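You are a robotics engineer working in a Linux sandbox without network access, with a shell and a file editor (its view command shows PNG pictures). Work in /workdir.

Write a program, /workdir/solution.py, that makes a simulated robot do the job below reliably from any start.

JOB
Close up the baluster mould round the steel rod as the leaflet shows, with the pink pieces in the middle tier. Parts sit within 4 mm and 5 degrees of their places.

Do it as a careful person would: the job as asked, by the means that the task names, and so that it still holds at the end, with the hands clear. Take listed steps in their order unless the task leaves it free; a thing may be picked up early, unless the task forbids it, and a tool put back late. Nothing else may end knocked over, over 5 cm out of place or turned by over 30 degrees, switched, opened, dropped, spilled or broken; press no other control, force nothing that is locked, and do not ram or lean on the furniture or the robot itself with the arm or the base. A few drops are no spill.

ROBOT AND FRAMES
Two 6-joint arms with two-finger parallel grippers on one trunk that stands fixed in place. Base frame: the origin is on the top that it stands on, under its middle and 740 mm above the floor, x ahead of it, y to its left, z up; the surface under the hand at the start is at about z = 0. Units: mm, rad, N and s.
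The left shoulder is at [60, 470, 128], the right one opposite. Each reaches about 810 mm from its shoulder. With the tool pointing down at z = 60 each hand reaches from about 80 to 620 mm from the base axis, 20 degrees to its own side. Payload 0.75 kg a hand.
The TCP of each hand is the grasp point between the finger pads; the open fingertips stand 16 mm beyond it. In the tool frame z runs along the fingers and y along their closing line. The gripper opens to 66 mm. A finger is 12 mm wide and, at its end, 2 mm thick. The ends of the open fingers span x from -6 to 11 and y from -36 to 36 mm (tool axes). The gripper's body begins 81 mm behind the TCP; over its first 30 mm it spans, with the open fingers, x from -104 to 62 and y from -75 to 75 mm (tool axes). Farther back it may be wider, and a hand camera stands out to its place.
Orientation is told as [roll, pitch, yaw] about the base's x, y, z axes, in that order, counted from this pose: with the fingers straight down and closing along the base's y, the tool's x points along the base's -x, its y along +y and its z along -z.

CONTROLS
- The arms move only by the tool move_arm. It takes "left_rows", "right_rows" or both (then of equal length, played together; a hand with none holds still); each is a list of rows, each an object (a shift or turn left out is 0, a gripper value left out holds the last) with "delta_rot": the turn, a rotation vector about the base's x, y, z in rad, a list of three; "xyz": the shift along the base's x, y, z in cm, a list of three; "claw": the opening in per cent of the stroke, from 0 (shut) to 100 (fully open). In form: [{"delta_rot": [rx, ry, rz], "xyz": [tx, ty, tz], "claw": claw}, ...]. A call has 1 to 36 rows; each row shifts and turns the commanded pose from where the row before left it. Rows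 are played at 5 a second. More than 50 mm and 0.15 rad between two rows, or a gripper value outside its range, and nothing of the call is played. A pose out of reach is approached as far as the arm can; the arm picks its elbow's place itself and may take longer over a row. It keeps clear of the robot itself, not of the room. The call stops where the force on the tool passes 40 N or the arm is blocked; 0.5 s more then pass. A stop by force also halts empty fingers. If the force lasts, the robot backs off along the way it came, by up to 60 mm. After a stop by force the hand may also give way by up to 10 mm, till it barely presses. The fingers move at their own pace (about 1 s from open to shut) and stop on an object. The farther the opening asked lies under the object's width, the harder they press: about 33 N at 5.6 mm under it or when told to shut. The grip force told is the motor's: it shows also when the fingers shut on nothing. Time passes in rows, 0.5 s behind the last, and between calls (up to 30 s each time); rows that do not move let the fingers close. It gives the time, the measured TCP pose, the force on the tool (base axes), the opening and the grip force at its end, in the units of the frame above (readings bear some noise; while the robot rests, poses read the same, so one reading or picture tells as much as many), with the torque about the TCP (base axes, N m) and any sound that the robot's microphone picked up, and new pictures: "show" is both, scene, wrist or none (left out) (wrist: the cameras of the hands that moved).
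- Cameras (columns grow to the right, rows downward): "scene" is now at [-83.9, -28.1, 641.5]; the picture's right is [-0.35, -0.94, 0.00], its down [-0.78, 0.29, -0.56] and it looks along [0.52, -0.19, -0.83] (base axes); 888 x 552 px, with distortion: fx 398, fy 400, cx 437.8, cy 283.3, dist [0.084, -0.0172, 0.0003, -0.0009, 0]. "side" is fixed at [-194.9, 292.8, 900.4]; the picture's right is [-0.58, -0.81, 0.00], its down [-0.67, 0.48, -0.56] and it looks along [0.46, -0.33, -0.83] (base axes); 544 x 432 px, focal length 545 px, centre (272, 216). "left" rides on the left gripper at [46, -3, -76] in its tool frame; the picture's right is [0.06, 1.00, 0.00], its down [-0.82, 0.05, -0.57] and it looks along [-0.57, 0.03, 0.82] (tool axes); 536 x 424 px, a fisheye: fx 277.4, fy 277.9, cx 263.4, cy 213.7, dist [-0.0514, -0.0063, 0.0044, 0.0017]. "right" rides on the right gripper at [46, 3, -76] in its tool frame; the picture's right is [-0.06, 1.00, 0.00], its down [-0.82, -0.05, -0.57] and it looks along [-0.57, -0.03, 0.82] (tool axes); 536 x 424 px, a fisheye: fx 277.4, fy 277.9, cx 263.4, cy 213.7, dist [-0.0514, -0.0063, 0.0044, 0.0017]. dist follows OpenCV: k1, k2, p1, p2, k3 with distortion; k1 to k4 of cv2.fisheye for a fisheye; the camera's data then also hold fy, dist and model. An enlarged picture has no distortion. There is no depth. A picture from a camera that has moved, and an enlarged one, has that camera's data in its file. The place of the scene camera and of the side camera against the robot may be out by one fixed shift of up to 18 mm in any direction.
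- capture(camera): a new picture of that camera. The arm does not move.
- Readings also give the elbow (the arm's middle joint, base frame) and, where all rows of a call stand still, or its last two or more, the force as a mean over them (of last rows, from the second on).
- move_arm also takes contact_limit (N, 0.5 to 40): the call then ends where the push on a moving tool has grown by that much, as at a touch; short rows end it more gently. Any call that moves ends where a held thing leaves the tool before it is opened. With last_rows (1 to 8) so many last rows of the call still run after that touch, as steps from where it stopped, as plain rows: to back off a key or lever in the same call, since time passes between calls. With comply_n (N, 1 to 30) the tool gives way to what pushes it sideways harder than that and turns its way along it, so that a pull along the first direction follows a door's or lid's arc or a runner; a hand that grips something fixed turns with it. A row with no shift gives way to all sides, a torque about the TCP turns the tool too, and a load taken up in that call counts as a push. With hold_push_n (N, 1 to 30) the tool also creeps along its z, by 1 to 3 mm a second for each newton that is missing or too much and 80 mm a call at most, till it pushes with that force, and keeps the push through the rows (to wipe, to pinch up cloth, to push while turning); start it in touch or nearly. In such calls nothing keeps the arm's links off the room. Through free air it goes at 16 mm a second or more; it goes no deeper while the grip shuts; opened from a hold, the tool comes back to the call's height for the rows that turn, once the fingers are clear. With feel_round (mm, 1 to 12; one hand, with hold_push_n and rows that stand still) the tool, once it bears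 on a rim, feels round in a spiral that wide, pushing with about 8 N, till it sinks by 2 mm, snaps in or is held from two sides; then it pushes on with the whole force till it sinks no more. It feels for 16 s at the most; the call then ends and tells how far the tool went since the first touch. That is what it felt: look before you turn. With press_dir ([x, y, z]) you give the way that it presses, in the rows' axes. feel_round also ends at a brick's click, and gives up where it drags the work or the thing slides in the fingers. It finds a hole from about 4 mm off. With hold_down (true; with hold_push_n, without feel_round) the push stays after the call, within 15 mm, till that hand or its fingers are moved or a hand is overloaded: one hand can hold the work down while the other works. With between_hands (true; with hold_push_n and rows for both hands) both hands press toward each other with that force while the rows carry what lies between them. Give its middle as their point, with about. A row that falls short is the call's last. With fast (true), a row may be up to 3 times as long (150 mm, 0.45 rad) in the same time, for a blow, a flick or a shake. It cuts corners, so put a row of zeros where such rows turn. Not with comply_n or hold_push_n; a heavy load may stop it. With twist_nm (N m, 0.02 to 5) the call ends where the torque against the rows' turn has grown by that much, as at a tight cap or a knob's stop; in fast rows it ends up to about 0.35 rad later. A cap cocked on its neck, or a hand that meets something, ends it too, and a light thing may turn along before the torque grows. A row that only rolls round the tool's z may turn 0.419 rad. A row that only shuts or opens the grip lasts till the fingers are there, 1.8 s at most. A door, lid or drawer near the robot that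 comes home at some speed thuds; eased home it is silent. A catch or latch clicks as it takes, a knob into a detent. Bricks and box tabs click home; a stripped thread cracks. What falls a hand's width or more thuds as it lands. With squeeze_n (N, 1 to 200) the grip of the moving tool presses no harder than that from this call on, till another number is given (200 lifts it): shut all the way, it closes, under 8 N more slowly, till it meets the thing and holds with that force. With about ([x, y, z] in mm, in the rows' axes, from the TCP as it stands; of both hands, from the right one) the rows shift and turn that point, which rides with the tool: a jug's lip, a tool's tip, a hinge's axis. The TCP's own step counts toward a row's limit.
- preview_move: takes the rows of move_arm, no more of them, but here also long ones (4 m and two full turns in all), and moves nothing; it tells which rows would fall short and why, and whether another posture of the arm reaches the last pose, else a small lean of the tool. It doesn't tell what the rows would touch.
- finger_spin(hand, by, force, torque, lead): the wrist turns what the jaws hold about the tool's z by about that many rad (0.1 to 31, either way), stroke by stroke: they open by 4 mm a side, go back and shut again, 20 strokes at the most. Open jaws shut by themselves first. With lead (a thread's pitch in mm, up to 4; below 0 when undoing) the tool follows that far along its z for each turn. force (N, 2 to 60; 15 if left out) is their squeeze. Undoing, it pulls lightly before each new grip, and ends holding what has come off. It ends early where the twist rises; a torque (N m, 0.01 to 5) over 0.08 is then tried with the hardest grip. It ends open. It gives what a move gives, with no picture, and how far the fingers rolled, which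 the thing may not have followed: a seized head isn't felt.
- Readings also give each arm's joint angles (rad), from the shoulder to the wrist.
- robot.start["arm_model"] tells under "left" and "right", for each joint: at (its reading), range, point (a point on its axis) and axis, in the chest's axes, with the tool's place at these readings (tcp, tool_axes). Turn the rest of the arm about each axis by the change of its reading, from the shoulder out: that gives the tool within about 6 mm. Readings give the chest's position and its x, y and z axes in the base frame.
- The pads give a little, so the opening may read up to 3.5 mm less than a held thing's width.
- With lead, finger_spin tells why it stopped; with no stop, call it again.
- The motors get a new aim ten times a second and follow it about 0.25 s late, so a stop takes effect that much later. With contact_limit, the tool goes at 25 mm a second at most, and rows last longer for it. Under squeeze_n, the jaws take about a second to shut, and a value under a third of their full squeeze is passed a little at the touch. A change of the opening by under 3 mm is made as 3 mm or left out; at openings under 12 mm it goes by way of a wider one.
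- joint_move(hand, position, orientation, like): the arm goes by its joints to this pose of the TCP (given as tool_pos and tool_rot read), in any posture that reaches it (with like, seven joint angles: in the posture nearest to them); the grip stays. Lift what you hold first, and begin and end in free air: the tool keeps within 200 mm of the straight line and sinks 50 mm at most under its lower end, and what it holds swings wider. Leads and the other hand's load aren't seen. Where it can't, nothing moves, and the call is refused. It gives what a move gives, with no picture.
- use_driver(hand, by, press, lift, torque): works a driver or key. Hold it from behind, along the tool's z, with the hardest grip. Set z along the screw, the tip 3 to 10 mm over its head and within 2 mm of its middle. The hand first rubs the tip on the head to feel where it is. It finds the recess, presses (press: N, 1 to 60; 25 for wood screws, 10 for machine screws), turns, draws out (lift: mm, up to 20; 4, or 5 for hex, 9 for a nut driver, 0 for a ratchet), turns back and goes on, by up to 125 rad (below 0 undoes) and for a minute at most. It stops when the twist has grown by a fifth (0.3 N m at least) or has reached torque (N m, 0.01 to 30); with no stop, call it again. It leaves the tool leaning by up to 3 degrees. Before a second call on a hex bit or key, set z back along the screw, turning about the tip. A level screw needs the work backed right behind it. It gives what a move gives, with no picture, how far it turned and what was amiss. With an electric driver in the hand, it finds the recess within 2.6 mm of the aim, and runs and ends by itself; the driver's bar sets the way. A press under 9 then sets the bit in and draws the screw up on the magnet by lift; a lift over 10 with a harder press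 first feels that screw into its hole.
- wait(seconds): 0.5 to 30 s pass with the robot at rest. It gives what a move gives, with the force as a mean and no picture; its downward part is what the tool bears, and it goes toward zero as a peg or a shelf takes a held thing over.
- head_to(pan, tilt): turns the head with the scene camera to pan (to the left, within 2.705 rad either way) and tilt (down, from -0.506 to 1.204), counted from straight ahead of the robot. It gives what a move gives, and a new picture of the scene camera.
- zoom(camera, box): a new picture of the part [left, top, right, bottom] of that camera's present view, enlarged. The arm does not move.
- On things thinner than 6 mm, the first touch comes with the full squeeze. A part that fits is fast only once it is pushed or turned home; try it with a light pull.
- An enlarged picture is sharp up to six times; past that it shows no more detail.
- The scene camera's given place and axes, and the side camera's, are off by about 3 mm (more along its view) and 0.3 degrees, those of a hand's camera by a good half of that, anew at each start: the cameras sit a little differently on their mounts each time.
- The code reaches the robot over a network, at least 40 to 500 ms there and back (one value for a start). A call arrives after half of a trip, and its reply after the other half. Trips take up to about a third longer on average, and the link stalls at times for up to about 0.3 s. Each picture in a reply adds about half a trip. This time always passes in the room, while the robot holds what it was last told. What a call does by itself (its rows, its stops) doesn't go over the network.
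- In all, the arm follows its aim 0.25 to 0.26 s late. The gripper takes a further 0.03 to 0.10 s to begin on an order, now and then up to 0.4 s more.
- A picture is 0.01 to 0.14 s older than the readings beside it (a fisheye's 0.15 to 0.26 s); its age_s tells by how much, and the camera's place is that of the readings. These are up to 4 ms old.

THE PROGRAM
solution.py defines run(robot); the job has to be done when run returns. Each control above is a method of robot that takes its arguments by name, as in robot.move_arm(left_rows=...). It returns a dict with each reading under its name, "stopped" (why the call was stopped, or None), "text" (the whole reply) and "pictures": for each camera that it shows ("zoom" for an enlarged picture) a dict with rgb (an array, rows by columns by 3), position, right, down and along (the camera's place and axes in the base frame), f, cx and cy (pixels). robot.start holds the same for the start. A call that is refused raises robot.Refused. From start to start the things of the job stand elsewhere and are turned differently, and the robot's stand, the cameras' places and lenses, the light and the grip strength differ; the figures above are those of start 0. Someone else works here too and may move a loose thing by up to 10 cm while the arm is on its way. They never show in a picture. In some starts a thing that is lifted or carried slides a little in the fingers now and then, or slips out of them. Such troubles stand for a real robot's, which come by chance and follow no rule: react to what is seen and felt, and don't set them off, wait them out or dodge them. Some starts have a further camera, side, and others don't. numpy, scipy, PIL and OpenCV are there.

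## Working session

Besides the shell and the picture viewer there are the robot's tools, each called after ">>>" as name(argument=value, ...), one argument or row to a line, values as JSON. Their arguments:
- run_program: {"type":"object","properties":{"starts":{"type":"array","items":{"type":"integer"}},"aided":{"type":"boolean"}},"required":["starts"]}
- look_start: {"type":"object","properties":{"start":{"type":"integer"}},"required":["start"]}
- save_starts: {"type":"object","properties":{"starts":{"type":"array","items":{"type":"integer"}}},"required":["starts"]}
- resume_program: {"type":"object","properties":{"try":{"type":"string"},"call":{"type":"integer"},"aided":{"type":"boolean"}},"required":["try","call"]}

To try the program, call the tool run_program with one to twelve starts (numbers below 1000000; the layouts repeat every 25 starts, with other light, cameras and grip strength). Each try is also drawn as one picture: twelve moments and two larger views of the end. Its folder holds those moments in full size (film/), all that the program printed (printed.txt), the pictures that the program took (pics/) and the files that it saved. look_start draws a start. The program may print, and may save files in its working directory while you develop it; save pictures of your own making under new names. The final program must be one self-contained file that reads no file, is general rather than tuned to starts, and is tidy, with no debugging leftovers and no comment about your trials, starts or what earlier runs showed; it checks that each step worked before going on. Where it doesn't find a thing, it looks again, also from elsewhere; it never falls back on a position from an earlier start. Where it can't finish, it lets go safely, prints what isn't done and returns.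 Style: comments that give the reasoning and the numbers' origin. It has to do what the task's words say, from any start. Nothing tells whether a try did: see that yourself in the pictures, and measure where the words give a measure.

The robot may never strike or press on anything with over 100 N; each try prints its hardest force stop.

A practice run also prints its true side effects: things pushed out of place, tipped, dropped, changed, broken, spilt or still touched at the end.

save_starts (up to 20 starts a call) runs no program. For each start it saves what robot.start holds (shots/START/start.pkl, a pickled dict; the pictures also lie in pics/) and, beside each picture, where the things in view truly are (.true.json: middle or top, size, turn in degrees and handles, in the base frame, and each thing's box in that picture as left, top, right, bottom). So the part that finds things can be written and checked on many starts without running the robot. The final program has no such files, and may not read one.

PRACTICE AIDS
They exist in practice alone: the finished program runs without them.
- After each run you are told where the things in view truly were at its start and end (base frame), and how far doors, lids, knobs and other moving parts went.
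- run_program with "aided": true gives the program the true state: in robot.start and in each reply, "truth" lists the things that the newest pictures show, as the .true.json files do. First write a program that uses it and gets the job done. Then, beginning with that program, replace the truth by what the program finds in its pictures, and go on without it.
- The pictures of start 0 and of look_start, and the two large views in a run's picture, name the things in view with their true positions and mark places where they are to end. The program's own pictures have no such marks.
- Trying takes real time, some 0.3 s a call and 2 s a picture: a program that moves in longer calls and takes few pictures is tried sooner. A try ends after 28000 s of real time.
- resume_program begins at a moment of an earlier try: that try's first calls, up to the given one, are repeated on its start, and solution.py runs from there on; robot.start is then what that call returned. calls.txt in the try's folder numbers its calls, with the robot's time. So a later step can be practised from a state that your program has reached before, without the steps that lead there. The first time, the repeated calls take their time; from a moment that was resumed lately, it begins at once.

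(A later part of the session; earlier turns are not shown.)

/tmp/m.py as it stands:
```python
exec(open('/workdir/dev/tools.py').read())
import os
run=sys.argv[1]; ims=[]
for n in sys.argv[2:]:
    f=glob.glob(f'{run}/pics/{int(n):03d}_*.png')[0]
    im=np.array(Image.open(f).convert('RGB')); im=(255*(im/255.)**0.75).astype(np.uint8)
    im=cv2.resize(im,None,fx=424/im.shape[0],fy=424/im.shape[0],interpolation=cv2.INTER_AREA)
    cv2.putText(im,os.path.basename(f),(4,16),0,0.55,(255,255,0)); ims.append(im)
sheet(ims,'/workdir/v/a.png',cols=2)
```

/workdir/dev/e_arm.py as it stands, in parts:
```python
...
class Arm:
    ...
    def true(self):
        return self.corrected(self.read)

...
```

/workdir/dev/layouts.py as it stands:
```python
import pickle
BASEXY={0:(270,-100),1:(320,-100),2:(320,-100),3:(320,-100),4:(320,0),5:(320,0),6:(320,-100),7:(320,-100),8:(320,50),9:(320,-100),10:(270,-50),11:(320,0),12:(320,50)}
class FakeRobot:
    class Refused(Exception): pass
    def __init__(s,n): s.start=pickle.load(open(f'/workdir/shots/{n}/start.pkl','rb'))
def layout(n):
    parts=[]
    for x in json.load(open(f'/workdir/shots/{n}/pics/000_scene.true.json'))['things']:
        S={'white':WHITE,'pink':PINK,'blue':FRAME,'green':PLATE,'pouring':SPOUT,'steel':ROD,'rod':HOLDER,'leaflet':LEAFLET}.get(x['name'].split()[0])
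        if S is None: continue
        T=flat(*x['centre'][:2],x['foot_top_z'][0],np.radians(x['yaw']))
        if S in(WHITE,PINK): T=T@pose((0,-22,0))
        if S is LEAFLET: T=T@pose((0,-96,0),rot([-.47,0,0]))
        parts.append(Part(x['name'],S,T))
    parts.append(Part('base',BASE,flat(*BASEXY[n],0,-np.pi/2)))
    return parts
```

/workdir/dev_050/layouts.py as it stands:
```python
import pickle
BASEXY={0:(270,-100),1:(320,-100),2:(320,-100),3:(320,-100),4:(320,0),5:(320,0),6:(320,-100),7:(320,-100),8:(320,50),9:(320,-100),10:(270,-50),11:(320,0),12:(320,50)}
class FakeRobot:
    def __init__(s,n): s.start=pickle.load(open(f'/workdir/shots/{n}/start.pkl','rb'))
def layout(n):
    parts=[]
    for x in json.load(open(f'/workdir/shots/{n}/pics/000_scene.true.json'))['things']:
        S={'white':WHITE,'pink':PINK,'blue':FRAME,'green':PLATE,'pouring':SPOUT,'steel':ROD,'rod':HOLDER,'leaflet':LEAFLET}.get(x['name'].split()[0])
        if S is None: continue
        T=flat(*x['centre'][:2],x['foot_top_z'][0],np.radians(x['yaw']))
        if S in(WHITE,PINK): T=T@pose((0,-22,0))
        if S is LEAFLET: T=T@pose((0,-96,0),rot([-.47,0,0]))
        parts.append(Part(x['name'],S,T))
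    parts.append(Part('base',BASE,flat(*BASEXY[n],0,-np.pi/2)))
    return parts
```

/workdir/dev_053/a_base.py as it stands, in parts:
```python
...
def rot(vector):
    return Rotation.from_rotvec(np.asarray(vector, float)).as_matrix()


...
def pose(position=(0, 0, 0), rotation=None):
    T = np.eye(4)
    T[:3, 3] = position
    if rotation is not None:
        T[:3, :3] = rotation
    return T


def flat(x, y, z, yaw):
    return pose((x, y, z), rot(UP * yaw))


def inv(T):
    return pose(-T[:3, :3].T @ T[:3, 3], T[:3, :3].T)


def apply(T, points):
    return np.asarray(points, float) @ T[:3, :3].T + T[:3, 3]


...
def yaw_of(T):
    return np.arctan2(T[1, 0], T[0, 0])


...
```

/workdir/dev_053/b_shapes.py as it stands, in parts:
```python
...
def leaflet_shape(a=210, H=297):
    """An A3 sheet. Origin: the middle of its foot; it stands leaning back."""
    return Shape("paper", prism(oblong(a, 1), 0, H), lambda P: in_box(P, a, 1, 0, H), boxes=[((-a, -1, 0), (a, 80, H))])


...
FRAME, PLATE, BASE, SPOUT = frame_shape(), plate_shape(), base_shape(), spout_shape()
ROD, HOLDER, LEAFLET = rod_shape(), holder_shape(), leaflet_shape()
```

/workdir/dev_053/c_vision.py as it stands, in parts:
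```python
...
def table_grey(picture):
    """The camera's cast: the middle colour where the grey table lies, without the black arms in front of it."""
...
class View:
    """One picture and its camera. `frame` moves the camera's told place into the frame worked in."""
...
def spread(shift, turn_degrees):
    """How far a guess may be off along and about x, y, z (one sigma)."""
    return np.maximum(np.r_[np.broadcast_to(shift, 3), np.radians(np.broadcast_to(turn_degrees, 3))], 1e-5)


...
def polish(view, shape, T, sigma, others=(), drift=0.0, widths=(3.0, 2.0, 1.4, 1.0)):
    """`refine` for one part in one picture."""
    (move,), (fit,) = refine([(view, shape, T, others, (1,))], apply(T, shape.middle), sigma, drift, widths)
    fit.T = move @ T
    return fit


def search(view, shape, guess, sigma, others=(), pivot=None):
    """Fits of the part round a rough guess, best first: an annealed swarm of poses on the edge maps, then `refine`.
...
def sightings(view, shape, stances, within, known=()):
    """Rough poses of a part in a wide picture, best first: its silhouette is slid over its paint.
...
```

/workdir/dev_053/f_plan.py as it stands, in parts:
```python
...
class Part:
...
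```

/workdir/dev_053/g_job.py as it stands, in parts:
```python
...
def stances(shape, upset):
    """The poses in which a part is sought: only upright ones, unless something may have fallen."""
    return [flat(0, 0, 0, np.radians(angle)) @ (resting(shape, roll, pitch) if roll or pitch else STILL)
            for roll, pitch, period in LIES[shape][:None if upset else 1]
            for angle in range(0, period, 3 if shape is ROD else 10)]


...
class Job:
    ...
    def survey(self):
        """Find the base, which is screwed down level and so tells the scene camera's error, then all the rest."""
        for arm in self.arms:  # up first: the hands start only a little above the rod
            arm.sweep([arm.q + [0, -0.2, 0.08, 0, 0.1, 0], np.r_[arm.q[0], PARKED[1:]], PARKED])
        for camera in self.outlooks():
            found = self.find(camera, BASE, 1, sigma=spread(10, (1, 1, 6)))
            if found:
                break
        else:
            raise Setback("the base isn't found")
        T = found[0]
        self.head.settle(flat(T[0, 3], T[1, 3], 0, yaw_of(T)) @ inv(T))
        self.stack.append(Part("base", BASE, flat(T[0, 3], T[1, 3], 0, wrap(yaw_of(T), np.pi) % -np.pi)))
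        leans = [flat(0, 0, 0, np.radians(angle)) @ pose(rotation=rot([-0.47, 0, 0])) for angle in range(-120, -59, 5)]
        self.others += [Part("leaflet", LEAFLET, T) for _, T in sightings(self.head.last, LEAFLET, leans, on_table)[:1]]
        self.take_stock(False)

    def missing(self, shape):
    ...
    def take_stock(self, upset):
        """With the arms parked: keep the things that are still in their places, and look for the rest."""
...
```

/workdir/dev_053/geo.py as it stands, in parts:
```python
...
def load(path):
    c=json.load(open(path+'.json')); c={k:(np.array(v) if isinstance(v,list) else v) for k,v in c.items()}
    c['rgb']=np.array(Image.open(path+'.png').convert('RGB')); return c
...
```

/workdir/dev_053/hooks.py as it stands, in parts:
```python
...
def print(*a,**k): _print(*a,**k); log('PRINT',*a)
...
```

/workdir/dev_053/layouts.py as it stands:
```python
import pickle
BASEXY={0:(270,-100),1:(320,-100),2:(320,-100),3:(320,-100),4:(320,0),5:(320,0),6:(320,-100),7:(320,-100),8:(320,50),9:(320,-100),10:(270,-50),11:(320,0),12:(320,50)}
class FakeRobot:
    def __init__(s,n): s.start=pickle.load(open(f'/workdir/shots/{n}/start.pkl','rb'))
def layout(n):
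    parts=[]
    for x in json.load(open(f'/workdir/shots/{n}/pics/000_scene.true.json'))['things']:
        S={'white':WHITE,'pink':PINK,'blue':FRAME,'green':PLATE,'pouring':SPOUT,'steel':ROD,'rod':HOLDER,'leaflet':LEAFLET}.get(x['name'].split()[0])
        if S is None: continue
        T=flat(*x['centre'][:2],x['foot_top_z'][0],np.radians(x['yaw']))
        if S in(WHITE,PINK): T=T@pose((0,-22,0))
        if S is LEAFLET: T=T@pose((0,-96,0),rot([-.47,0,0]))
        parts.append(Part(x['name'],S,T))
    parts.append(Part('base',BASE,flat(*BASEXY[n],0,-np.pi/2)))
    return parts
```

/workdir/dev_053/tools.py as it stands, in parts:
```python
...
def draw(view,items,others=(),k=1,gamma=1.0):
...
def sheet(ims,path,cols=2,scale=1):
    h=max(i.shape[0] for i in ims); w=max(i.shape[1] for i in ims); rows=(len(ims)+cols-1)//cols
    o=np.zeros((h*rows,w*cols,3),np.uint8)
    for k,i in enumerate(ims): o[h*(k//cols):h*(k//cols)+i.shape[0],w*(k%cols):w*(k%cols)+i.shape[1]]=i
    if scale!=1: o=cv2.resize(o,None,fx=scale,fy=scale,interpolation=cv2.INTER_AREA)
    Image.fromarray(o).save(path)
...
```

```bash
cat /tmp/s0.txt /tmp/s1.txt | sort -n; nproc; ps aux --sort=-%cpu | head -5
```

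```text
0 49 l50d:1.5 | l28u:0.9 | l28d:1.7 | r24u:0.9 | r44d:2.8 | l28d:2.1 | r0d:2.4 | l28u:1.1 | l28d:1.9 | r16d:1.5 | r20u:1.6
1 42 l50d:1.8 | r28u:0.7 | l28u:1.1 | r24u:1.1 | l20u:1.8 | l28d:1.6 | r16d:1.3 | l28u:1.2 | l28u:1.1 | r24u:0.7 | r20u:1.7
2 48 l50d:1.7 | l28u:1.0 | l28u:1.1 | r24u:0.9 | l28u:1.2 | r28u:0.8 | r24u:1.1 | l28u:1.1 | l28u:1.1 | r24u:0.6 | r20u:1.7
3 43 l50d:1.6 | l28u:1.0 | l28u:1.2 | r24u:0.9 | l20d:3.8 T[18,25,34,34] | l28u:1.1 | r8d:1.7 | l28u:1.2 | l28u:1.1 | r24u:0.7 | r20u:1.7
4 36 l40d:1.4 | l28u:0.9 | l28u:1.0 | r24u:1.0 | l28u:1.1 | l28u:0.8 | r24u:1.1 | l20u:1.3 | l28u:0.9 | r24u:0.7 | r30u:2.4
5 44 l40d:1.4 | l28u:0.8 | l28u:1.0 | r24u:0.8 | l4d:3.7 | l28u:2.2 | r24u:1.0 | l28u:0.9 | l28u:0.9 | r24u:0.8 | r30u:2.4
6 54 l50d:1.6 | r28u:0.8 | l36u:2.2 | r24u:1.1 | l28u:1.2 | l28u:0.9 | r8d:1.7 | l28u:1.1 | l28u:1.1 | r24d:1.6 | r20u:1.7
7 39 l50d:1.6 | l28u:1.0 | l28u:1.1 | r16u:1.2 | r36u:1.5 | l28u:1.0 | r0d:2.0 | l28u:1.4 | l28u:1.1 | r16d:1.4 | r20u:1.6
8 38 l40d:1.3 | l28u:0.8 | l28u:1.0 | r16u:1.1 | l28u:1.0 | l28u:0.7 | r24u:1.1 | l28u:0.9 | l28u:0.9 | r16u:0.8 | r30u:2.6
9 51 l50d:1.7 | r28u:0.7 | l28u:1.1 | r24u:1.1 | r28u:1.5 | l28u:1.1 | r24u:1.7 | l28u:1.1 | l28u:1.1 | r24u:0.7 | r20u:1.7
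10 62 l40d:1.4 | l28u:0.9 | l28d:1.7 | r16u:1.1 | l12u:2.7 | l28u:1.7 | l24u:1.2 | l28u:1.4 | l36u:1.6 | r24u:0.7 | r20u:1.7
11 42 l40d:1.4 | l28u:0.9 | l28u:0.9 | r16u:1.1 | l12d:2.7 | l28u:0.8 | r24u:1.1 | l28u:0.9 | l28u:0.9 | r24u:0.7 | r20u:2.3
12 44 l40d:1.4 | r28u:0.8 | l28u:1.0 | r24u:1.0 | l28d:2.7 | l28u:1.1 | r24u:1.1 | l28u:0.8 | l28u:0.9 | r24u:0.7 | r30u:2.6
13 70 l50d:1.4 | l28u:1.6 | l28u:0.9 | r24u:1.0 | SH:pink :l28u:3.7 | l28u:2.2 | r28u:0.8 | r24u:1.4 | r28u:1.6 T[43,31,18,18] | SH:white:l20d:4.6 | l28u:2.6 T[36,28,18,34] | r24u:0.7 | r20u:2.2
14 52 r50d:1.6 | l28u:1.0 | l28u:1.1 | r24u:1.0 | r28u:1.1 | r28u:0.8 | r24u:1.0 | l28u:1.2 | l28u:1.1 | r24u:0.7 | r20u:1.7
15 46 l50d:1.4 | l28u:0.8 | l28u:0.9 | r16u:1.6 T[66,27,17,36] | l28u:1.1 | l28u:0.7 | r16d:1.5 | l28u:0.8 | l28u:0.9 | r24u:0.7 | r20u:2.4
16 54 l40d:1.4 | r28u:0.7 | l28u:1.0 | r24u:1.0 | l28u:1.0 | l28u:0.6 | r24u:2.3 | l28u:0.8 | l28u:1.0 | r24u:0.6 | r40u:3.4
17 48 r50d:1.6 | l28u:1.0 | l28u:1.2 | r24u:1.2 | l20u:2.1 | l28u:0.9 | l24d:1.1 | l28u:1.2 | l28u:1.1 | r24u:0.7 | r20u:1.7
18 38 l50d:1.6 | l28u:0.9 | l28u:1.0 | r24u:1.0 | r44d:2.9 T[40,31,18,54] | l28u:0.9 | r8u:1.3 | l28u:1.2 | l28u:1.0 | r16u:0.8 | r20u:2.2
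19 60 l50d:1.4 | l28u:1.2 | l28u:1.0 | l24u:0.8 | SH:pink :l28u:2.9 | l28u:2.0 | l28u:0.8 | r24u:1.1 | l28u:0.9 | l28u:0.9 | r16u:0.8 | r20u:2.4
20 51 l50d:1.3 | l28u:0.8 | l28u:1.0 | r24u:1.0 | l12u:2.7 | l4u:5.7 T[21,10,10,10] | r24u:1.2 | l28u:1.6 | l20u:2.2 T[32,14,14,26] | r24u:0.7 | r40u:3.4
21 43 l50d:1.6 | l28u:1.0 | l28u:1.1 | r24u:1.0 | r36d:2.4 | l28u:1.3 | r24u:1.6 | l28u:1.1 | l28u:1.1 | r16d:1.3 | r20u:1.6
22 47 l50d:1.6 | l28u:1.0 | l28u:1.1 | r24u:0.9 | l20u:1.8 | l28u:1.1 | r24u:1.3 | l28u:2.2 | l28u:1.1 | r24u:0.7 | r20u:1.6
23 45 l50d:1.7 | r28u:0.8 | l28u:1.1 | r24u:1.0 | r28u:0.9 | l28u:1.1 | l32u:1.0 | l28u:1.1 | l28u:1.1 | r8u:1.4 | r20u:1.6
2
USER       PID %CPU %MEM    VSZ   RSS TTY      STAT START   TIME COMMAND
root         1  0.4  0.3  66792 14660 ?        S<Ll  2026   8:59 /process_api --firecracker-init --addr 0.0.0.0:2024 --max-ws-buffer-size 32768 --block-local-connections --log-vsock-port 5002 --control-vsock-port 5001 --listen-vsock-port 2024 --tcp-readiness-only --auth-required
root     17710  0.2  0.0      0     0 ?        I    07:12   0:05 [kdamond.0]
```

```bash
cd /workdir; for n in 4 104 129 154 179 254; do python3 - <<E
import json
d=json.load(open('shots/$n/pics/000_scene.true.json'))['things']
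print($n,[(t['name'][:5],t['centre'],t['yaw']) for t in d if t['name'][:4] in('pour','leaf','gree')])
E
done; grep -n "def leaflet_shape" -A12 dev/b_shapes.py; grep -n "^def sightings" -A45 dev/c_vision.py
```

```text
4 [('green', [466.0, -203.0, 10.0], -93.0), ('pouri', [473.0, -2.0, 19.0], -168.0), ('leafl', [646.0, 63.0, 133.0], -93.0)]
104 [('green', [466.0, -203.0, 10.0], -93.0), ('pouri', [473.0, -2.0, 19.0], -168.0), ('leafl', [646.0, 63.0, 133.0], -93.0)]
129 [('green', [466.0, -203.0, 10.0], -93.0), ('pouri', [473.0, -2.0, 19.0], -168.0), ('leafl', [646.0, 63.0, 133.0], -93.0)]
154 [('green', [466.0, -203.0, 10.0], -93.0), ('pouri', [473.0, -2.0, 19.0], -168.0), ('leafl', [646.0, 63.0, 133.0], -93.0)]
179 [('green', [466.0, -203.0, 10.0], -93.0), ('pouri', [473.0, -2.0, 19.0], -168.0)]
254 [('green', [466.0, -203.0, 10.0], -93.0), ('pouri', [473.0, -2.0, 19.0], -168.0), ('leafl', [646.0, 63.0, 133.0], -93.0)]
170:def leaflet_shape(a=210, H=297):
171-    """An A3 sheet. Origin: the middle of its foot; it stands leaning back."""
172-    return Shape("paper", prism(oblong(a, 1), 0, H), lambda P: in_box(P, a, 1, 0, H), boxes=[((-a, -1, 0), (a, 80, H))])
173-
174-
175-class Hand:
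176-    """The gripper as a solid in the tool frame, measured on pictures of it. The tips are at z = 16."""
177-
178-    middle, reach = np.array([0.0, 0.0, -100.0]), 150.0
179-    RAIL = ((-24, -75, -100), (24, 75, -74))
180-    WRIST = ((-30, -32, -230), (30, 32, -100))
181-    CAMERA = ((24, -14, -94), (62, 14, -72))
182-    MOUNT = ((-110, -24, -137), (-55, 24, -86))
291:def sightings(view, shape, stances, within, known=()):
292-    """Rough poses of a part in a wide picture, best first: its silhouette is slid over its paint.
293-
294-    `stances` are the poses tried, all round the origin; `within` tells which places on the table count.
295-    What the `known` bodies cover is left out.
296-    """
297-    rim = 300
298-    mask = patches(view, shape.colour)
299-    mask = np.pad(mask.astype(np.float32), rim, constant_values=0.4)  # what can't be seen speaks neither way
300-    for other, T in known:
301-        pixels = np.round(view.project(apply(T, other.filling))).astype(int) + rim
302-        mask[silhouette(pixels, view.size + 2 * rim) > 0] = 0.25
303-    level = apply(stances[0], shape.middle)[2]
304-    cell = int(np.clip(0.7 * shape.reach, 24, 60))
305-    found = []
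306-    for u in range(0, view.size[0], cell):
307-        for v in range(0, view.size[1], cell):
308-            centre = view.on_level([u + cell / 2, v + cell / 2], level)[0]
309-            if (mask[rim + v:rim + v + cell, rim + u:rim + u + cell] > 0.5).mean() < 0.08 or not within(centre, 100):
310-                continue
311-            for stance in stances:
312-                middle = apply(stance, shape.middle)
313-                T = shifted(stance, (centre - middle) * [1, 1, 0])
314-                pixels = np.round(view.project(apply(T, shape.filling))).astype(int)
315-                low, high = pixels.min(0) - 6, pixels.max(0) + 7
316-                slide = int(0.75 * cell)
317-                window = mask[max(rim + low[1] - slide, 0):rim + high[1] + slide,
318-                              max(rim + low[0] - slide, 0):rim + high[0] + slide]
319-                if window.shape != tuple(high - low + 2 * slide)[::-1]:
320-                    continue
321-                inside = silhouette(pixels - low, high - low)
322-                around = cv2.dilate(inside, np.ones((9, 9))) - inside
323-                weights = inside / inside.sum() - 0.8 * around / around.sum()  # a neighbour may fill a bit of the rim
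324-                score = cv2.matchTemplate(window, weights.astype(np.float32), cv2.TM_CCORR)
325-                _, best, _, at = cv2.minMaxLoc(score)
326-                middle = apply(T, shape.middle)
327-                there = view.on_level(view.project(middle) + at - slide, middle[2])[0]
328-                if best > 0.3 and within(there, 0):
329-                    found.append((best, shifted(T, there - middle)))
330-    return sorted(found, key=lambda f: -f[0])
331-
332-
333-def enlarged(robot, camera, view, bodies):
334-    """A new picture round some parts in a camera's view: six times, which is still sharp, or as much as holds them."""
335-    pixels = view.project(np.concatenate([apply(T, shape.points) for shape, T in bodies]))
336-    low, high = pixels.min(0) - 14, pixels.max(0) + 14
```

```bash
cd /workdir; grep -n "^def search" -A48 dev/c_vision.py; grep -n "^def polish" -A8 dev/c_vision.py; grep -n "^def spread" -A6 dev/*.py; grep -n "PAINTS" -A8 dev/c_vision.py | head -14; sed -n 333,341p dev/c_vision.py; python3 /tmp/m.py runs/053_start254 4 6
```

```text
222:def search(view, shape, guess, sigma, others=(), pivot=None):
223-    """Fits of the part round a rough guess, best first: an annealed swarm of poses on the edge maps, then `refine`.
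224-
225-    The guess's turn is uncertain about `pivot`, which for a hand's camera is the hand and not the part.
226-    """
227-    about = apply(guess, shape.middle)
228-    edges = Edges(view, shape, guess, others, about)
229-    if len(edges.pixels) < 12:
230-        return [Fit(guess)]
231-    rng = np.random.default_rng(len(edges.pixels))
232-    some = rng.permutation(len(edges.pixels))[:160]
233-    pixels, motion = edges.pixels[some], edges.motion[some].reshape(-1, 6)
234-    kind = np.round(np.arctan2(edges.normal[some, 1], edges.normal[some, 0]) * 8 / np.pi).astype(int) % 8
235-    gaps = view.edge_gaps(shape.colour)
236-    root = np.diag(sigma)
237-    if pivot is not None:
238-        root[:3, 3:] = np.cross(root[3:, 3:].T, about - pivot).T
239-    # Stir the swarm by equal amounts in the picture, whichever way the pose changes.
240-    stiffness = root.T @ motion.T @ motion @ root / len(pixels)
241-
242-    def merit(swarm, width):
243-        at = pixels + (swarm @ root.T @ motion.T).reshape(len(swarm), -1, 2)
244-        u, v = np.moveaxis(np.clip(np.round(at), 0, view.size - 1).astype(int), -1, 0)
245-        return (1 / (1 + (gaps[kind, v, u] / width) ** 2)).mean(1) - 0.004 * (swarm ** 2).sum(1)
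246-
247-    swarm = rng.normal(size=(4000, 6)) * 1.2
248-    swarm[0] = 0
249-    widths = np.geomspace(np.clip(0.3 * np.sqrt(np.trace(stiffness)), 3, 14), 1.8, 9)
250-    score = merit(swarm, widths[0])
251-    tribes = []
252-    while len(tribes) < 6 and score.max() > -9:
253-        tribes.append(swarm[score.argmax()])
254-        apart = swarm - tribes[-1]
255-        score[np.einsum("ni,ij,nj->n", apart, stiffness, apart) < (1.5 * widths[0]) ** 2] = -10
256-    found = []
257-    for leader in tribes:
258-        kin = leader[None]
259-        for width in widths:
260-            stir = np.linalg.cholesky(np.linalg.inv(stiffness / (0.55 * width) ** 2 + 4 * np.eye(6)))
261-            kin = np.r_[kin, kin[rng.integers(len(kin), size=300)] + rng.normal(size=(300, 6)) @ stir.T]
262-            score = merit(kin, width)
263-            kin = kin[np.argsort(-score)[:10]]
264-        found.append((score.max(), kin[0]))
265-    found.sort(key=lambda f: -f[0])
266-    loose = np.sqrt((root ** 2).sum(1))
267-    fits = [polish(view, shape, nudged(guess, root @ step, about), loose, others, root @ step, (4, 3, 2, 1.4, 1))
268-            for step in [np.zeros(6)] + [step for _, step in found[:3]]]
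269-    return sorted(fits, key=lambda fit: -fit.support)
270-
215:def polish(view, shape, T, sigma, others=(), drift=0.0, widths=(3.0, 2.0, 1.4, 1.0)):
216-    """`refine` for one part in one picture."""
217-    (move,), (fit,) = refine([(view, shape, T, others, (1,))], apply(T, shape.middle), sigma, drift, widths)
218-    fit.T = move @ T
219-    return fit
220-
221-
222-def search(view, shape, guess, sigma, others=(), pivot=None):
223-    """Fits of the part round a rough guess, best first: an annealed swarm of poses on the edge maps, then `refine`.
dev/c_vision.py:176:def spread(shift, turn_degrees):
dev/c_vision.py-177-    """How far a guess may be off along and about x, y, z (one sigma)."""
dev/c_vision.py-178-    return np.maximum(np.r_[np.broadcast_to(shift, 3), np.radians(np.broadcast_to(turn_degrees, 3))], 1e-5)
dev/c_vision.py-179-
dev/c_vision.py-180-
dev/c_vision.py-181-def refine(sights, about, sigma, drift=0.0, widths=(3.0, 2.0, 1.4, 1.0)):
dev/c_vision.py-182-    """Pull edges onto the nearest colour steps, by up to two rigid moves round the point `about`.
3:PAINTS = {
4-    "white": ((-60, 300), (0, 0.13), (1.35, 9)),
5-    "paper": ((-60, 300), (0, 0.13), (1.5, 9)),
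6-    "pink": ((-14, 11), (0.17, 0.6), (0.7, 9)),
7-    "orange": ((8, 29), (0.63, 1), (0.4, 9)),
8-    "brown": ((13, 31), (0.33, 0.63), (0.4, 1.5)),
9-    "yellow": ((32, 58), (0.3, 1), (0.6, 9)),
10-    "green": ((100, 160), (0.14, 1), (0.3, 9)),
11-    "blue": ((198, 238), (0.18, 1), (0.3, 9)),
--
52:        low, high = np.array(PAINTS[colour], float).T
53-        return cv2.inRange(self.hsv, low, high) > 0
54-
55-    def edge_gaps(self, colour):
def enlarged(robot, camera, view, bodies):
    """A new picture round some parts in a camera's view: six times, which is still sharp, or as much as holds them."""
    pixels = view.project(np.concatenate([apply(T, shape.points) for shape, T in bodies]))
    low, high = pixels.min(0) - 14, pixels.max(0) + 14
    size = np.round(view.size * np.clip(((high - low) / view.size).max(), 1 / 6, 1))
    corner = np.round(np.clip((low + high - size) / 2, 0, view.size - size))
    return robot.zoom(camera=camera, box=[int(v) for v in np.r_[corner, corner + size]])["pictures"]["zoom"]
```

View /workdir/runs/053_start254/pics/004_scene.png

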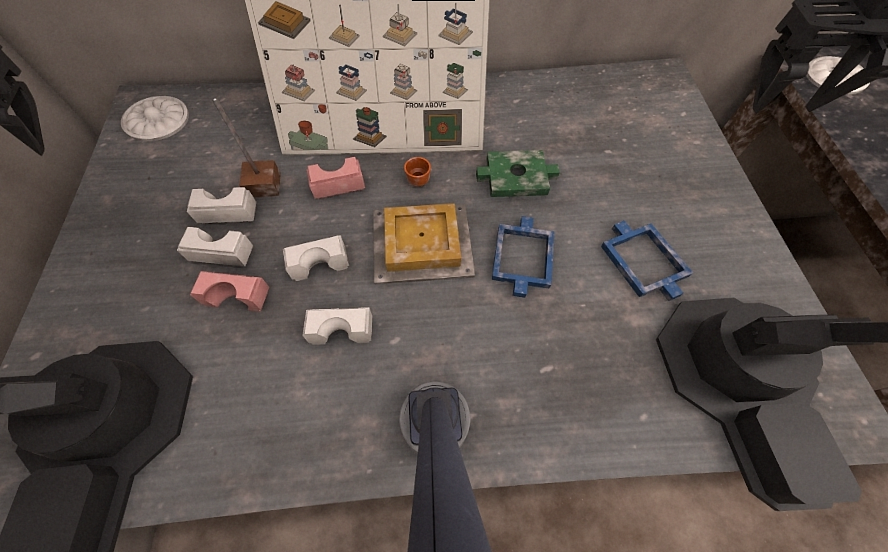

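```bash
cd /workdir; cat > /tmp/leaf.py <<'E'
exec(open('/workdir/dev/tools.py').read()); exec(open('/workdir/dev/layouts.py').read())
BASEXY.update(eval(open('/tmp/basexy.txt').read()))
import os
seen={}
for f in sorted(glob.glob('runs/0[3-5]*_start*/pics/004_scene.png')):
    if os.path.exists(f[:-13]+'005_zoom.png'): seen[int(f.split('start')[1].split('/')[0])]=f[:-13]
leans=[flat(0,0,0,np.radians(a))@pose(rotation=rot([-0.47,0,0])) for a in range(-120,-59,5)]
ends=np.array([[-210,0,0],[210,0,0],[-210,0,200],[210,0,200.]])
for n,P in sorted(seen.items())[int(sys.argv[1])::2]:
    if n<200: continue
    g=table_grey(load(P+'000_scene')); v=View(load(P+'004_scene'),grey=g)
    T=sightings(v,BASE,stances(BASE,False),on_table)[0][1]
    T=search(View(load(P+'005_zoom'),grey=g),BASE,T,spread(10,(1,1,6)),[])[0].T
    frame=flat(*BASEXY[n%25],0,yaw_of(T))@inv(T); v=View(load(P+'004_scene'),frame,g)
    tr=[t for m in (n%25,n%25+100,n%25+125,n%25+150) for t in json.load(open(f'shots/{m}/pics/000_scene.true.json'))['things'] if t['name']=='leaflet']
    S=sightings(v,LEAFLET,leans,on_table)
    if not S or not tr: print(n,'none',len(S),len(tr)); continue
    x=tr[0]; true=flat(*x['centre'][:2],0,np.radians(x['yaw']))@pose((0,-96,0),rot([-.47,0,0]))
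    L=S[0][1]; t0=time.time()
    f=search(v,LEAFLET,L,spread((20,20,1),(1,1,7)))[0]
    err=lambda L:(apply(L,ends)-apply(true,ends))
    print(n,'rough x',np.round(err(L)[:2,0]),'y',round(err(L)[0,1]),'| fit x',np.round(err(f.T)[:,0]),'y',round(err(f.T)[0,1]),f'{f.support:.2f}/{f.count} {time.time()-t0:.1f}s',flush=True)
E
export OMP_NUM_THREADS=1 OPENBLAS_NUM_THREADS=1; python3 /tmp/leaf.py 0 > /tmp/l0.txt & python3 /tmp/leaf.py 1 > /tmp/l1.txt; wait; cat /tmp/l0.txt /tmp/l1.txt | sort -n
```

```text
204 rough x [-0. 22.] y 6 | fit x [13. 26. 20. 32.] y 3 0.84/572 0.4s
212 rough x [10. 17.] y -8 | fit x [12. 28. 20. 35.] y -7 0.86/572 0.4s
216 none 130 0
220 rough x [9. 9.] y -3 | fit x [11. 26.  8. 24.] y -1 0.84/572 0.5s
229 rough x [16.  2.] y -12 | fit x [-8. 21.  0. 28.] y -5 0.85/400 0.4s
237 rough x [ 3. 10.] y 11 | fit x [ 6.  1. 10.  5.] y 0 0.89/531 0.5s
241 none 78 0
245 rough x [9. 9.] y 0 | fit x [-0. -7. 11.  4.] y 0 0.92/518 0.6s
254 rough x [ 14. -72.] y 12 | fit x [ 1.  4.  8. 10.] y -2 0.99/363 0.5s
```

```bash
cd /workdir; python3 - <<'E'
s=open('/tmp/leaf.py').read()
a=s.index("for f in sorted(glob"); b=s.index("leans=")
s=s[:a]+'''for d in sorted(glob.glob('runs/0[3-5]*_start*/pics/')):
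    fs=sorted(glob.glob(d+'00[1-9]_*.png'))
    sc=[f for f in fs if 'scene' in f]; zo=[f for f in fs if 'zoom' in f]
    if sc and zo and sc[0]<zo[0] and os.path.exists(d+'000_scene.png'): seen.setdefault(int(d.split('start')[1].split('/')[0]),(d,sc[0][:-4],zo[0][:-4]))
'''+s[b:]
s=s.replace("for n,P in","for n,(P,SC,ZO) in").replace("P+'004_scene'","SC").replace("P+'005_zoom'","ZO")
s=s.replace("    if not S or not tr: print(n,'none',len(S),len(tr)); continue\n","    if not S: print(n,'none'); continue\n    tr=tr or [dict(centre=[646,0],yaw=-90)]\n")
open('/tmp/leaf.py','w').write(s)
E
export OMP_NUM_THREADS=1 OPENBLAS_NUM_THREADS=1; python3 /tmp/leaf.py 0 > /tmp/l0.txt & python3 /tmp/leaf.py 1 > /tmp/l1.txt; wait; cat /tmp/l0.txt /tmp/l1.txt | sort -n
```

```text
200 rough x [ 9. -6.] y 3 | fit x [1. 0. 8. 7.] y 0 0.99/370 0.4s
201 rough x [16.  1.] y -3 | fit x [15. 24. 14. 23.] y 1 0.87/497 0.5s
202 rough x [21.  6.] y 0 | fit x [13. 28.  5. 20.] y 2 0.88/741 0.4s
203 rough x [20. -2.] y -11 | fit x [18. 23. 10. 15.] y 1 0.86/741 0.5s
204 rough x [-0. 22.] y 6 | fit x [13. 26. 20. 32.] y 3 0.84/572 0.4s
205 rough x [16.  9.] y 1 | fit x [-1. -6. 11.  6.] y 0 0.88/572 0.6s
206 rough x [-32.   5.] y -9 | fit x [ 4. -0. 10.  6.] y 1 0.96/374 0.4s
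207 rough x [11. 11.] y -3 | fit x [17. -9. 24. -1.] y 2 0.88/572 0.5s
208 rough x [  7. -23.] y 4 | fit x [-0.  5.  6. 11.] y 0 0.99/347 0.4s
209 rough x [ 5. 20.] y 14 | fit x [17. 27.  9. 19.] y 0 0.86/572 0.5s
210 rough x [16.  2.] y 7 | fit x [-6. -5.  7.  8.] y 0 0.91/572 0.4s
211 rough x [ 6. 13.] y -13 | fit x [18. 24. 13. 19.] y -3 0.81/572 0.4s
212 rough x [10. 17.] y -8 | fit x [12. 28. 20. 35.] y -7 0.86/572 0.4s
213 rough x [16.  8.] y -2 | fit x [ 18. -11.  26.  -3.] y 5 0.86/572 0.4s
214 rough x [14. 14.] y 10 | fit x [15. 24.  7. 17.] y 1 0.85/741 0.4s
215 rough x [14.  7.] y 8 | fit x [13. 22. 19. 27.] y 1 0.86/572 0.4s
216 rough x [-11.  25.] y 59 | fit x [-11.  34.  -5.  39.] y 62 0.88/572 0.4s
217 rough x [8. 8.] y 11 | fit x [-7. -1.  4. 10.] y 0 0.89/551 0.4s
218 rough x [13.  6.] y -6 | fit x [14. 23.  7. 16.] y 0 0.88/741 0.4s
219 rough x [19. -3.] y 2 | fit x [-10.   3.   3.  16.] y -3 0.90/572 0.4s
220 rough x [9. 9.] y -3 | fit x [11. 26.  8. 24.] y -1 0.84/572 0.4s
221 rough x [0. 0.] y 12 | fit x [-9.  4.  3. 15.] y -2 0.88/484 0.4s
222 rough x [19. -3.] y 4 | fit x [ 9. -3. 13.  2.] y 0 0.96/491 0.4s
223 rough x [ 12. -24.] y 9 | fit x [1. 2. 7. 8.] y 1 0.92/415 0.3s
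224 rough x [19.  4.] y 3 | fit x [ 12. -10.  20.  -2.] y 3 0.87/572 0.5s
225 rough x [ 16. -36.] y 20 | fit x [ 30. -31.  36. -26.] y 6 0.81/417 0.3s
226 rough x [19.  5.] y 3 | fit x [18. -7. 28.  3.] y 4 0.83/572 0.4s
227 rough x [ 6. -8.] y 3 | fit x [ 3.  0. 10.  7.] y -1 0.94/383 0.3s
228 rough x [  9. -13.] y 9 | fit x [ 3.  1. 10.  7.] y 2 0.99/382 0.3s
229 rough x [16.  2.] y -10 | fit x [ 1.  3.  9. 10.] y -2 0.99/402 0.4s
230 rough x [17. 10.] y 2 | fit x [ 7. -8. 15. -1.] y 3 0.88/572 0.4s
231 rough x [10. 10.] y -4 | fit x [ 1. -8. 12.  4.] y 1 0.89/572 0.4s
232 rough x [3. 3.] y 0 | fit x [-0.  2.  7.  9.] y 0 0.99/380 0.3s
233 rough x [ 6. 13.] y -5 | fit x [-3. -7.  8.  4.] y -1 0.86/572 0.4s
234 rough x [ 4. 19.] y -9 | fit x [14. 28. 14. 28.] y -1 0.87/572 0.4s
235 rough x [17.  3.] y -4 | fit x [ 17. -13.  25.  -5.] y 7 0.89/572 0.3s
236 rough x [ 9. 16.] y -2 | fit x [16. 25. 12. 20.] y -1 0.88/741 0.4s
237 rough x [ 3. 10.] y 11 | fit x [ 6.  1. 10.  5.] y 0 0.89/531 0.3s
238 rough x [13.  6.] y 5 | fit x [-7. -0.  4. 11.] y 0 0.92/572 0.4s
239 rough x [10. 10.] y -11 | fit x [16. 24.  8. 17.] y 0 0.86/741 0.4s
240 rough x [ 5. -2.] y 1 | fit x [1. 1. 7. 8.] y 0 0.99/375 0.3s
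241 rough x [-13.  24.] y 42 | fit x [-16.   4.  -9.  10.] y 60 0.85/572 0.4s
242 rough x [14. 14.] y -2 | fit x [21. 21. 13. 13.] y -1 0.83/741 0.4s
243 rough x [14.  6.] y 10 | fit x [-9. -1.  3. 11.] y 0 0.93/572 0.4s
244 rough x [ 4. 19.] y 3 | fit x [14. 25. 17. 28.] y 0 0.87/572 0.4s
245 rough x [9. 9.] y 0 | fit x [-0. -7. 11.  4.] y 0 0.92/518 0.4s
246 rough x [ 16. -20.] y 20 | fit x [5. 3. 8. 6.] y 1 0.91/488 0.3s
247 rough x [ 3. 18.] y -11 | fit x [20. 14. 17. 12.] y 2 0.86/741 0.4s
248 rough x [11. 11.] y 1 | fit x [ 6. -8. 13. -1.] y 2 0.88/572 0.4s
249 rough x [16.  2.] y -8 | fit x [12. 20. 19. 26.] y -6 0.85/480 0.4s
250 rough x [-40. -18.] y -3 | fit x [-1.  2.  5.  8.] y 1 0.99/358 0.3s
251 rough x [16.  2.] y -1 | fit x [17. 24.  9. 15.] y 1 0.88/741 0.4s
252 rough x [18.  4.] y -8 | fit x [19. -8. 29.  2.] y 3 0.83/572 0.4s
253 rough x [ 6. 20.] y -15 | fit x [20. 23. 12. 15.] y 1 0.83/572 0.4s
254 rough x [ 14. -72.] y 12 | fit x [ 1.  4.  8. 10.] y -2 0.99/363 0.3s
255 rough x [-27.   2.] y -12 | fit x [2. 3. 7. 9.] y -1 0.98/368 0.3s
256 rough x [11. 11.] y 5 | fit x [ 13. -12.  20.  -4.] y 5 0.88/572 0.4s
257 rough x [10. 10.] y -1 | fit x [ 16. -10.  23.  -2.] y 2 0.88/572 0.3s
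258 rough x [ 8. 15.] y -3 | fit x [-2. -8.  9.  3.] y -1 0.93/572 0.3s
```

```bash
cd /workdir; cat > /tmp/leaf2.py <<'E'
src=open('/tmp/leaf.py').read(); exec(src[:src.index('for n,(P,SC,ZO)')])
data=[]
for n in (201,203,212,234,236,239,251,257,254,200):
    P,SC,ZO=seen[n]
    g=table_grey(load(P+'000_scene')); v=View(load(SC),grey=g)
    T=sightings(v,BASE,stances(BASE,False),on_table)[0][1]
    T=search(View(load(ZO),grey=g),BASE,T,spread(10,(1,1,6)),[])[0].T
    frame=flat(*BASEXY[n%25],0,yaw_of(T))@inv(T); v=View(load(SC),frame,g)
    x=[t for m in (n%25,n%25+100,n%25+125,n%25+150) for t in json.load(open(f'shots/{m}/pics/000_scene.true.json'))['things'] if t['name']=='leaflet'][0]
    data.append((v,flat(*x['centre'][:2],0,np.radians(x['yaw']))@pose((0,-96,0)))); print(n,x['size'],x['foot_top_z'])
res=[]
for H in (280,285,290,293,297,301,305,310):
  for lean in (0.44,0.47,0.5,0.53):
    sh=leaflet_shape(210,H); fs=[polish(v,sh,T@pose(rotation=rot([-lean,0,0])),spread((4,4,0.5),(0.2,0.2,1))) for v,T in data]
    res.append((np.mean([f.support for f in fs]),H,lean,np.round([f.support for f in fs],2),np.round(np.mean([f.T[:3,3]-T[:3,3] for f,(v,T) in zip(fs,data)],0),1)))
for r in sorted(res,key=lambda r:-r[0])[:6]: print(r)
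v,T=data[0]; sheet([draw(v,[(LEAFLET,T@pose(rotation=rot([-.47,0,0])))]) for v,T in data[:2]],'v/a.png',cols=1)
E
python3 /tmp/leaf2.py
```

```text
201 [420.0, 193.0, 265.0] [0.0, 265.0]
203 [420.0, 193.0, 265.0] [0.0, 265.0]
212 [420.0, 193.0, 265.0] [0.0, 265.0]
234 [420.0, 193.0, 265.0] [0.0, 265.0]
236 [420.0, 193.0, 265.0] [0.0, 265.0]
239 [420.0, 193.0, 265.0] [0.0, 265.0]
251 [420.0, 193.0, 265.0] [0.0, 265.0]
257 [420.0, 193.0, 265.0] [0.0, 265.0]
254 [420.0, 193.0, 265.0] [0.0, 265.0]
200 [420.0, 193.0, 265.0] [0.0, 265.0]
(np.float64(0.972942139548447), 301, 0.5, array([0.97, 0.97, 0.98, 0.97, 0.98, 0.98, 0.97, 0.98, 0.97, 0.96]), array([ 2.7, -0.2,  1.8]))
(np.float64(0.9476713748553125), 301, 0.53, array([0.95, 0.95, 0.96, 0.95, 0.96, 0.96, 0.96, 0.95, 0.93, 0.91]), array([ 1.7, -0.1,  2.6]))
(np.float64(0.936686103620735), 301, 0.47, array([0.93, 0.94, 0.94, 0.94, 0.94, 0.94, 0.93, 0.94, 0.94, 0.92]), array([ 3.6, -0.3,  1.1]))
(np.float64(0.8982265224159868), 305, 0.5, array([0.89, 0.9 , 0.89, 0.89, 0.85, 0.86, 0.88, 0.89, 0.97, 0.96]), array([ 3.7, -0.3, -1.2]))
(np.float64(0.8781220942454422), 297, 0.5, array([0.91, 0.85, 0.85, 0.85, 0.83, 0.84, 0.86, 0.85, 0.97, 0.96]), array([ 3.3, -0.4,  0.1]))
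(np.float64(0.8749462247186504), 305, 0.47, array([0.85, 0.88, 0.87, 0.87, 0.84, 0.84, 0.85, 0.88, 0.94, 0.92]), array([ 4.9, -0.3, -2. ]))
```

View /workdir/v/a.png

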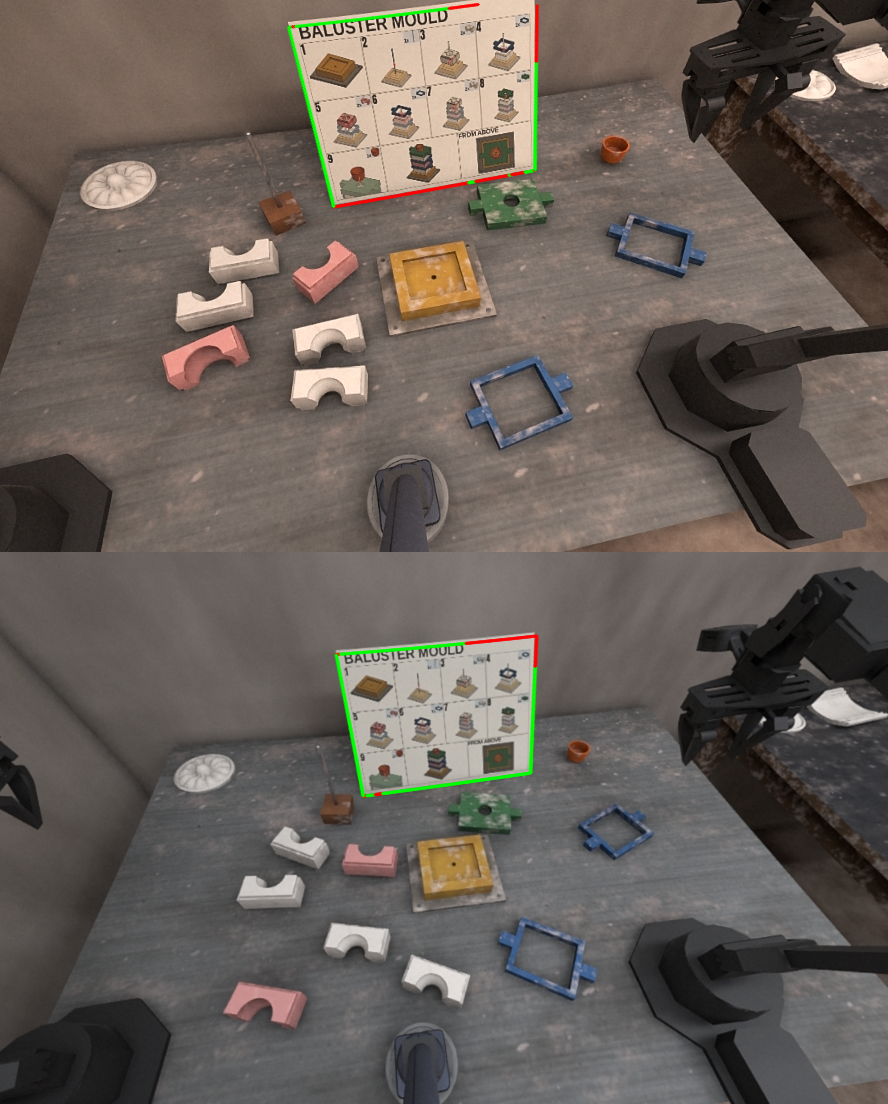

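```bash
cd /workdir; cat dev/ed.txt; python3 - <<'E'
exec(open('/workdir/dev/ed.txt').read())
Ed('b_shapes.py').rep('''def leaflet_shape(a=210, H=297):
    """An A3 sheet. Origin: the middle of its foot; it stands leaning back."""''','''def leaflet_shape(a=210, H=303):
    """An A3 sheet on a board. Origin: the middle of its foot; it stands leaning back by half a radian."""''')
g=Ed('g_job.py')
g.rep('''        leans = [flat(0, 0, 0, np.radians(angle)) @ pose(rotation=rot([-0.47, 0, 0])) for angle in range(-120, -59, 5)]
        self.others += [Part("leaflet", LEAFLET, T) for _, T in sightings(self.head.last, LEAFLET, leans, on_table)[:1]]
        self.take_stock(False)
''','''        leans = [flat(0, 0, 0, np.radians(angle)) @ pose(rotation=rot([-0.5, 0, 0])) for angle in range(-120, -59, 5)]
        view = self.head.last
        fits = [search(view, LEAFLET, T, spread((20, 20, 1), (0.6, 0.6, 7)))[0]
                for _, T in sightings(view, LEAFLET, leans, on_table)[:3]]
        self.others += [Part("leaflet", LEAFLET, fit.T) for fit in sorted(fits, key=lambda fit: -fit.support)[:1]]
        self.take_stock(False)
''')
E
sed -i 's/rot(\[-0.47,0,0\])/rot([-0.5,0,0])/; s/pose((0,-96,0),rot(\[-.47,0,0\]))/pose((0,-94,0),rot([-.5,0,0]))/; s/f=search(v,LEAFLET,L,spread((20,20,1),(1,1,7)))\[0\]/f=max((search(v,LEAFLET,L,spread((20,20,1),(0.6,0.6,7)))[0] for _,L in S[:3]),key=lambda f:f.support)/' /tmp/leaf.py
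export OMP_NUM_THREADS=1 OPENBLAS_NUM_THREADS=1; python3 /tmp/leaf.py 0 > /tmp/l0.txt & python3 /tmp/leaf.py 1 > /tmp/l1.txt; wait; cat /tmp/l0.txt /tmp/l1.txt | sort -n | sed 's/rough.*| //' | paste - -
```

```text
class Ed:
    def __init__(s,p): s.p='/workdir/dev/'+p; s.s=open(s.p).read()
    def rep(s,a,b):
        assert s.s.count(a)==1,(s.s.count(a),a); s.s=s.s.replace(a,b); s.save()
    def span(s,a,b,new):
        i=s.s.index(a); j=s.s.index(b,i) if b else len(s.s); s.s=s.s[:i]+new+s.s[j:]; s.save()
    def save(s): open(s.p,'w').write(s.s)
200 fit x [-0. -2.  2. -0.] y 0 0.99/372 0.6s	201 fit x [ 5. -2.  6. -1.] y 0 0.98/499 0.8s
202 fit x [3. 0. 3. 1.] y 2 0.94/578 0.8s	203 fit x [ 4. -3.  5. -2.] y 0 0.98/578 0.9s
204 fit x [-2.  5. -1.  5.] y -1 0.96/578 0.9s	205 fit x [ 0.  4. -0.  4.] y 0 0.95/578 0.9s
206 fit x [ 2. -2.  4. -0.] y 1 0.95/376 0.7s	207 fit x [2. 2. 2. 2.] y -1 0.97/578 0.9s
208 fit x [-2.  5. -1.  7.] y 0 0.99/348 0.7s	209 fit x [4. 2. 5. 3.] y 1 0.98/578 0.9s
210 fit x [ 3. -3.  4. -3.] y 1 0.97/578 0.8s	211 fit x [3. 3. 2. 2.] y 0 0.95/578 0.9s
212 fit x [0. 2. 0. 2.] y 1 0.98/578 0.9s	213 fit x [1. 1. 1. 1.] y 1 0.96/578 0.9s
214 fit x [1. 0. 1. 0.] y 1 0.97/578 0.9s	215 fit x [ 2.  0.  2. -0.] y -1 0.95/578 0.9s
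216 fit x [-20.  13. -21.  12.] y 60 0.95/578 0.8s	217 fit x [ 4. -1.  5. -1.] y 1 0.93/544 0.8s
218 fit x [ 3. -2.  4. -1.] y 0 0.97/578 0.9s	219 fit x [0. 2. 0. 2.] y -1 0.98/578 0.9s
220 fit x [-2.  6. -1.  6.] y 1 0.97/578 0.9s	221 fit x [ 4. -2.  4. -2.] y -2 0.96/482 0.8s
222 fit x [ 6. -6.  7. -5.] y 0 0.98/481 0.9s	223 fit x [-4.  3. -3.  4.] y 1 0.96/392 0.7s
224 fit x [ 0.  2. -0.  2.] y 1 0.96/578 0.9s	225 fit x [ 2. -2.  3. -0.] y -1 0.98/402 0.6s
226 fit x [ 4. -2.  5. -2.] y 1 0.98/578 0.9s	227 fit x [ 3. -2.  5. -0.] y -1 0.94/383 0.7s
228 fit x [ 3. -1.  5.  0.] y 2 0.99/383 0.8s	229 fit x [-1.  2.  1.  4.] y -2 0.99/403 0.7s
230 fit x [-1.  4. -1.  4.] y 1 0.97/578 0.9s	231 fit x [ 4. -0.  3. -1.] y 1 0.93/578 0.9s
232 fit x [-1.  0.  0.  2.] y 1 0.99/380 0.7s	233 fit x [-3.  5. -1.  6.] y 0 0.98/578 0.8s
234 fit x [ 4. -1.  5. -1.] y -2 0.98/578 0.9s	235 fit x [ 1. -2.  2. -2.] y 2 0.98/578 0.9s
236 fit x [2. 3. 2. 3.] y 1 0.97/578 0.9s	237 fit x [ 0. -2.  2.  0.] y 0 0.99/405 0.7s
238 fit x [1. 1. 1. 1.] y 1 0.97/578 0.9s	239 fit x [ 4. -1.  3. -1.] y 0 0.96/578 1.0s
240 fit x [-1. -0.  1.  1.] y 0 0.99/376 0.7s	241 fit x [-21.  10. -21.  10.] y 59 0.98/578 0.9s
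242 fit x [ 4. -1.  4. -1.] y -1 0.93/578 0.9s	243 fit x [ 1. -0.  2.  0.] y 1 0.98/578 0.8s
244 fit x [1. 3. 1. 2.] y -2 0.96/578 0.9s	245 fit x [-1.  6. -1.  6.] y 0 0.97/508 0.8s
246 fit x [ 1. -1.  2. -0.] y 1 0.96/463 0.7s	247 fit x [ 3. -1.  4. -0.] y 2 0.99/578 0.9s
248 fit x [-2.  4. -2.  4.] y 1 0.97/578 0.8s	249 fit x [1. 1. 1. 1.] y 0 0.96/487 0.8s
250 fit x [-2. -0. -1.  1.] y 1 0.99/359 0.7s	251 fit x [ 5. -3.  6. -2.] y 1 0.98/578 0.9s
252 fit x [ 4. -1.  5. -1.] y 0 0.94/578 0.9s	253 fit x [ 5. -3.  6. -2.] y 0 0.98/578 0.9s
254 fit x [-1.  4.  0.  5.] y -2 0.99/365 0.7s	255 fit x [-1.  2.  0.  3.] y -1 0.98/370 0.7s
256 fit x [1. 1. 1. 0.] y 2 0.95/578 0.9s	257 fit x [1. 2. 1. 1.] y -1 0.98/578 0.9s
258 fit x [-2.  4. -1.  6.] y -1 0.98/578 0.9s	
```

```bash
cd /workdir; ls runs/*/log.txt | wc -l; grep -h "there?" runs/04*/log.txt runs/05*/log.txt runs/03[5-9]*/log.txt 2>/dev/null | sed 's/.*there? //' | sort | uniq -c | sort -k2 | head -90; grep -c STOCK runs/04*/log.txt | awk -F: '{s+=$2} END{print s}'; grep -h TRACE runs/04*/log.txt runs/03[5-9]*/log.txt | cut -c1-90 | head -40
```

```text
107
      1 pink half True 0.62/69
      1 pink half True 0.67/106
      1 rod True 0.58/196
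      2 rod True 0.67/196
      1 rod True 0.68/196
      1 spout False 0.00/0
      4 spout True 0.00/0
29
[117 t171] TRACE rod loose [312.4 -92.8  10.2] r[  0.1   1.9 -89.8]
[148 t269] TRACE rod loose [331.4 105.2   8.2] r[  2.1   2.3 -90.1]
[236 t443] TRACE white half lost [315.3 -10.7  30. ] r[ 0.   0.  89.8]grep: runs/03[5-9]*/log.txt: No such file or directory
```

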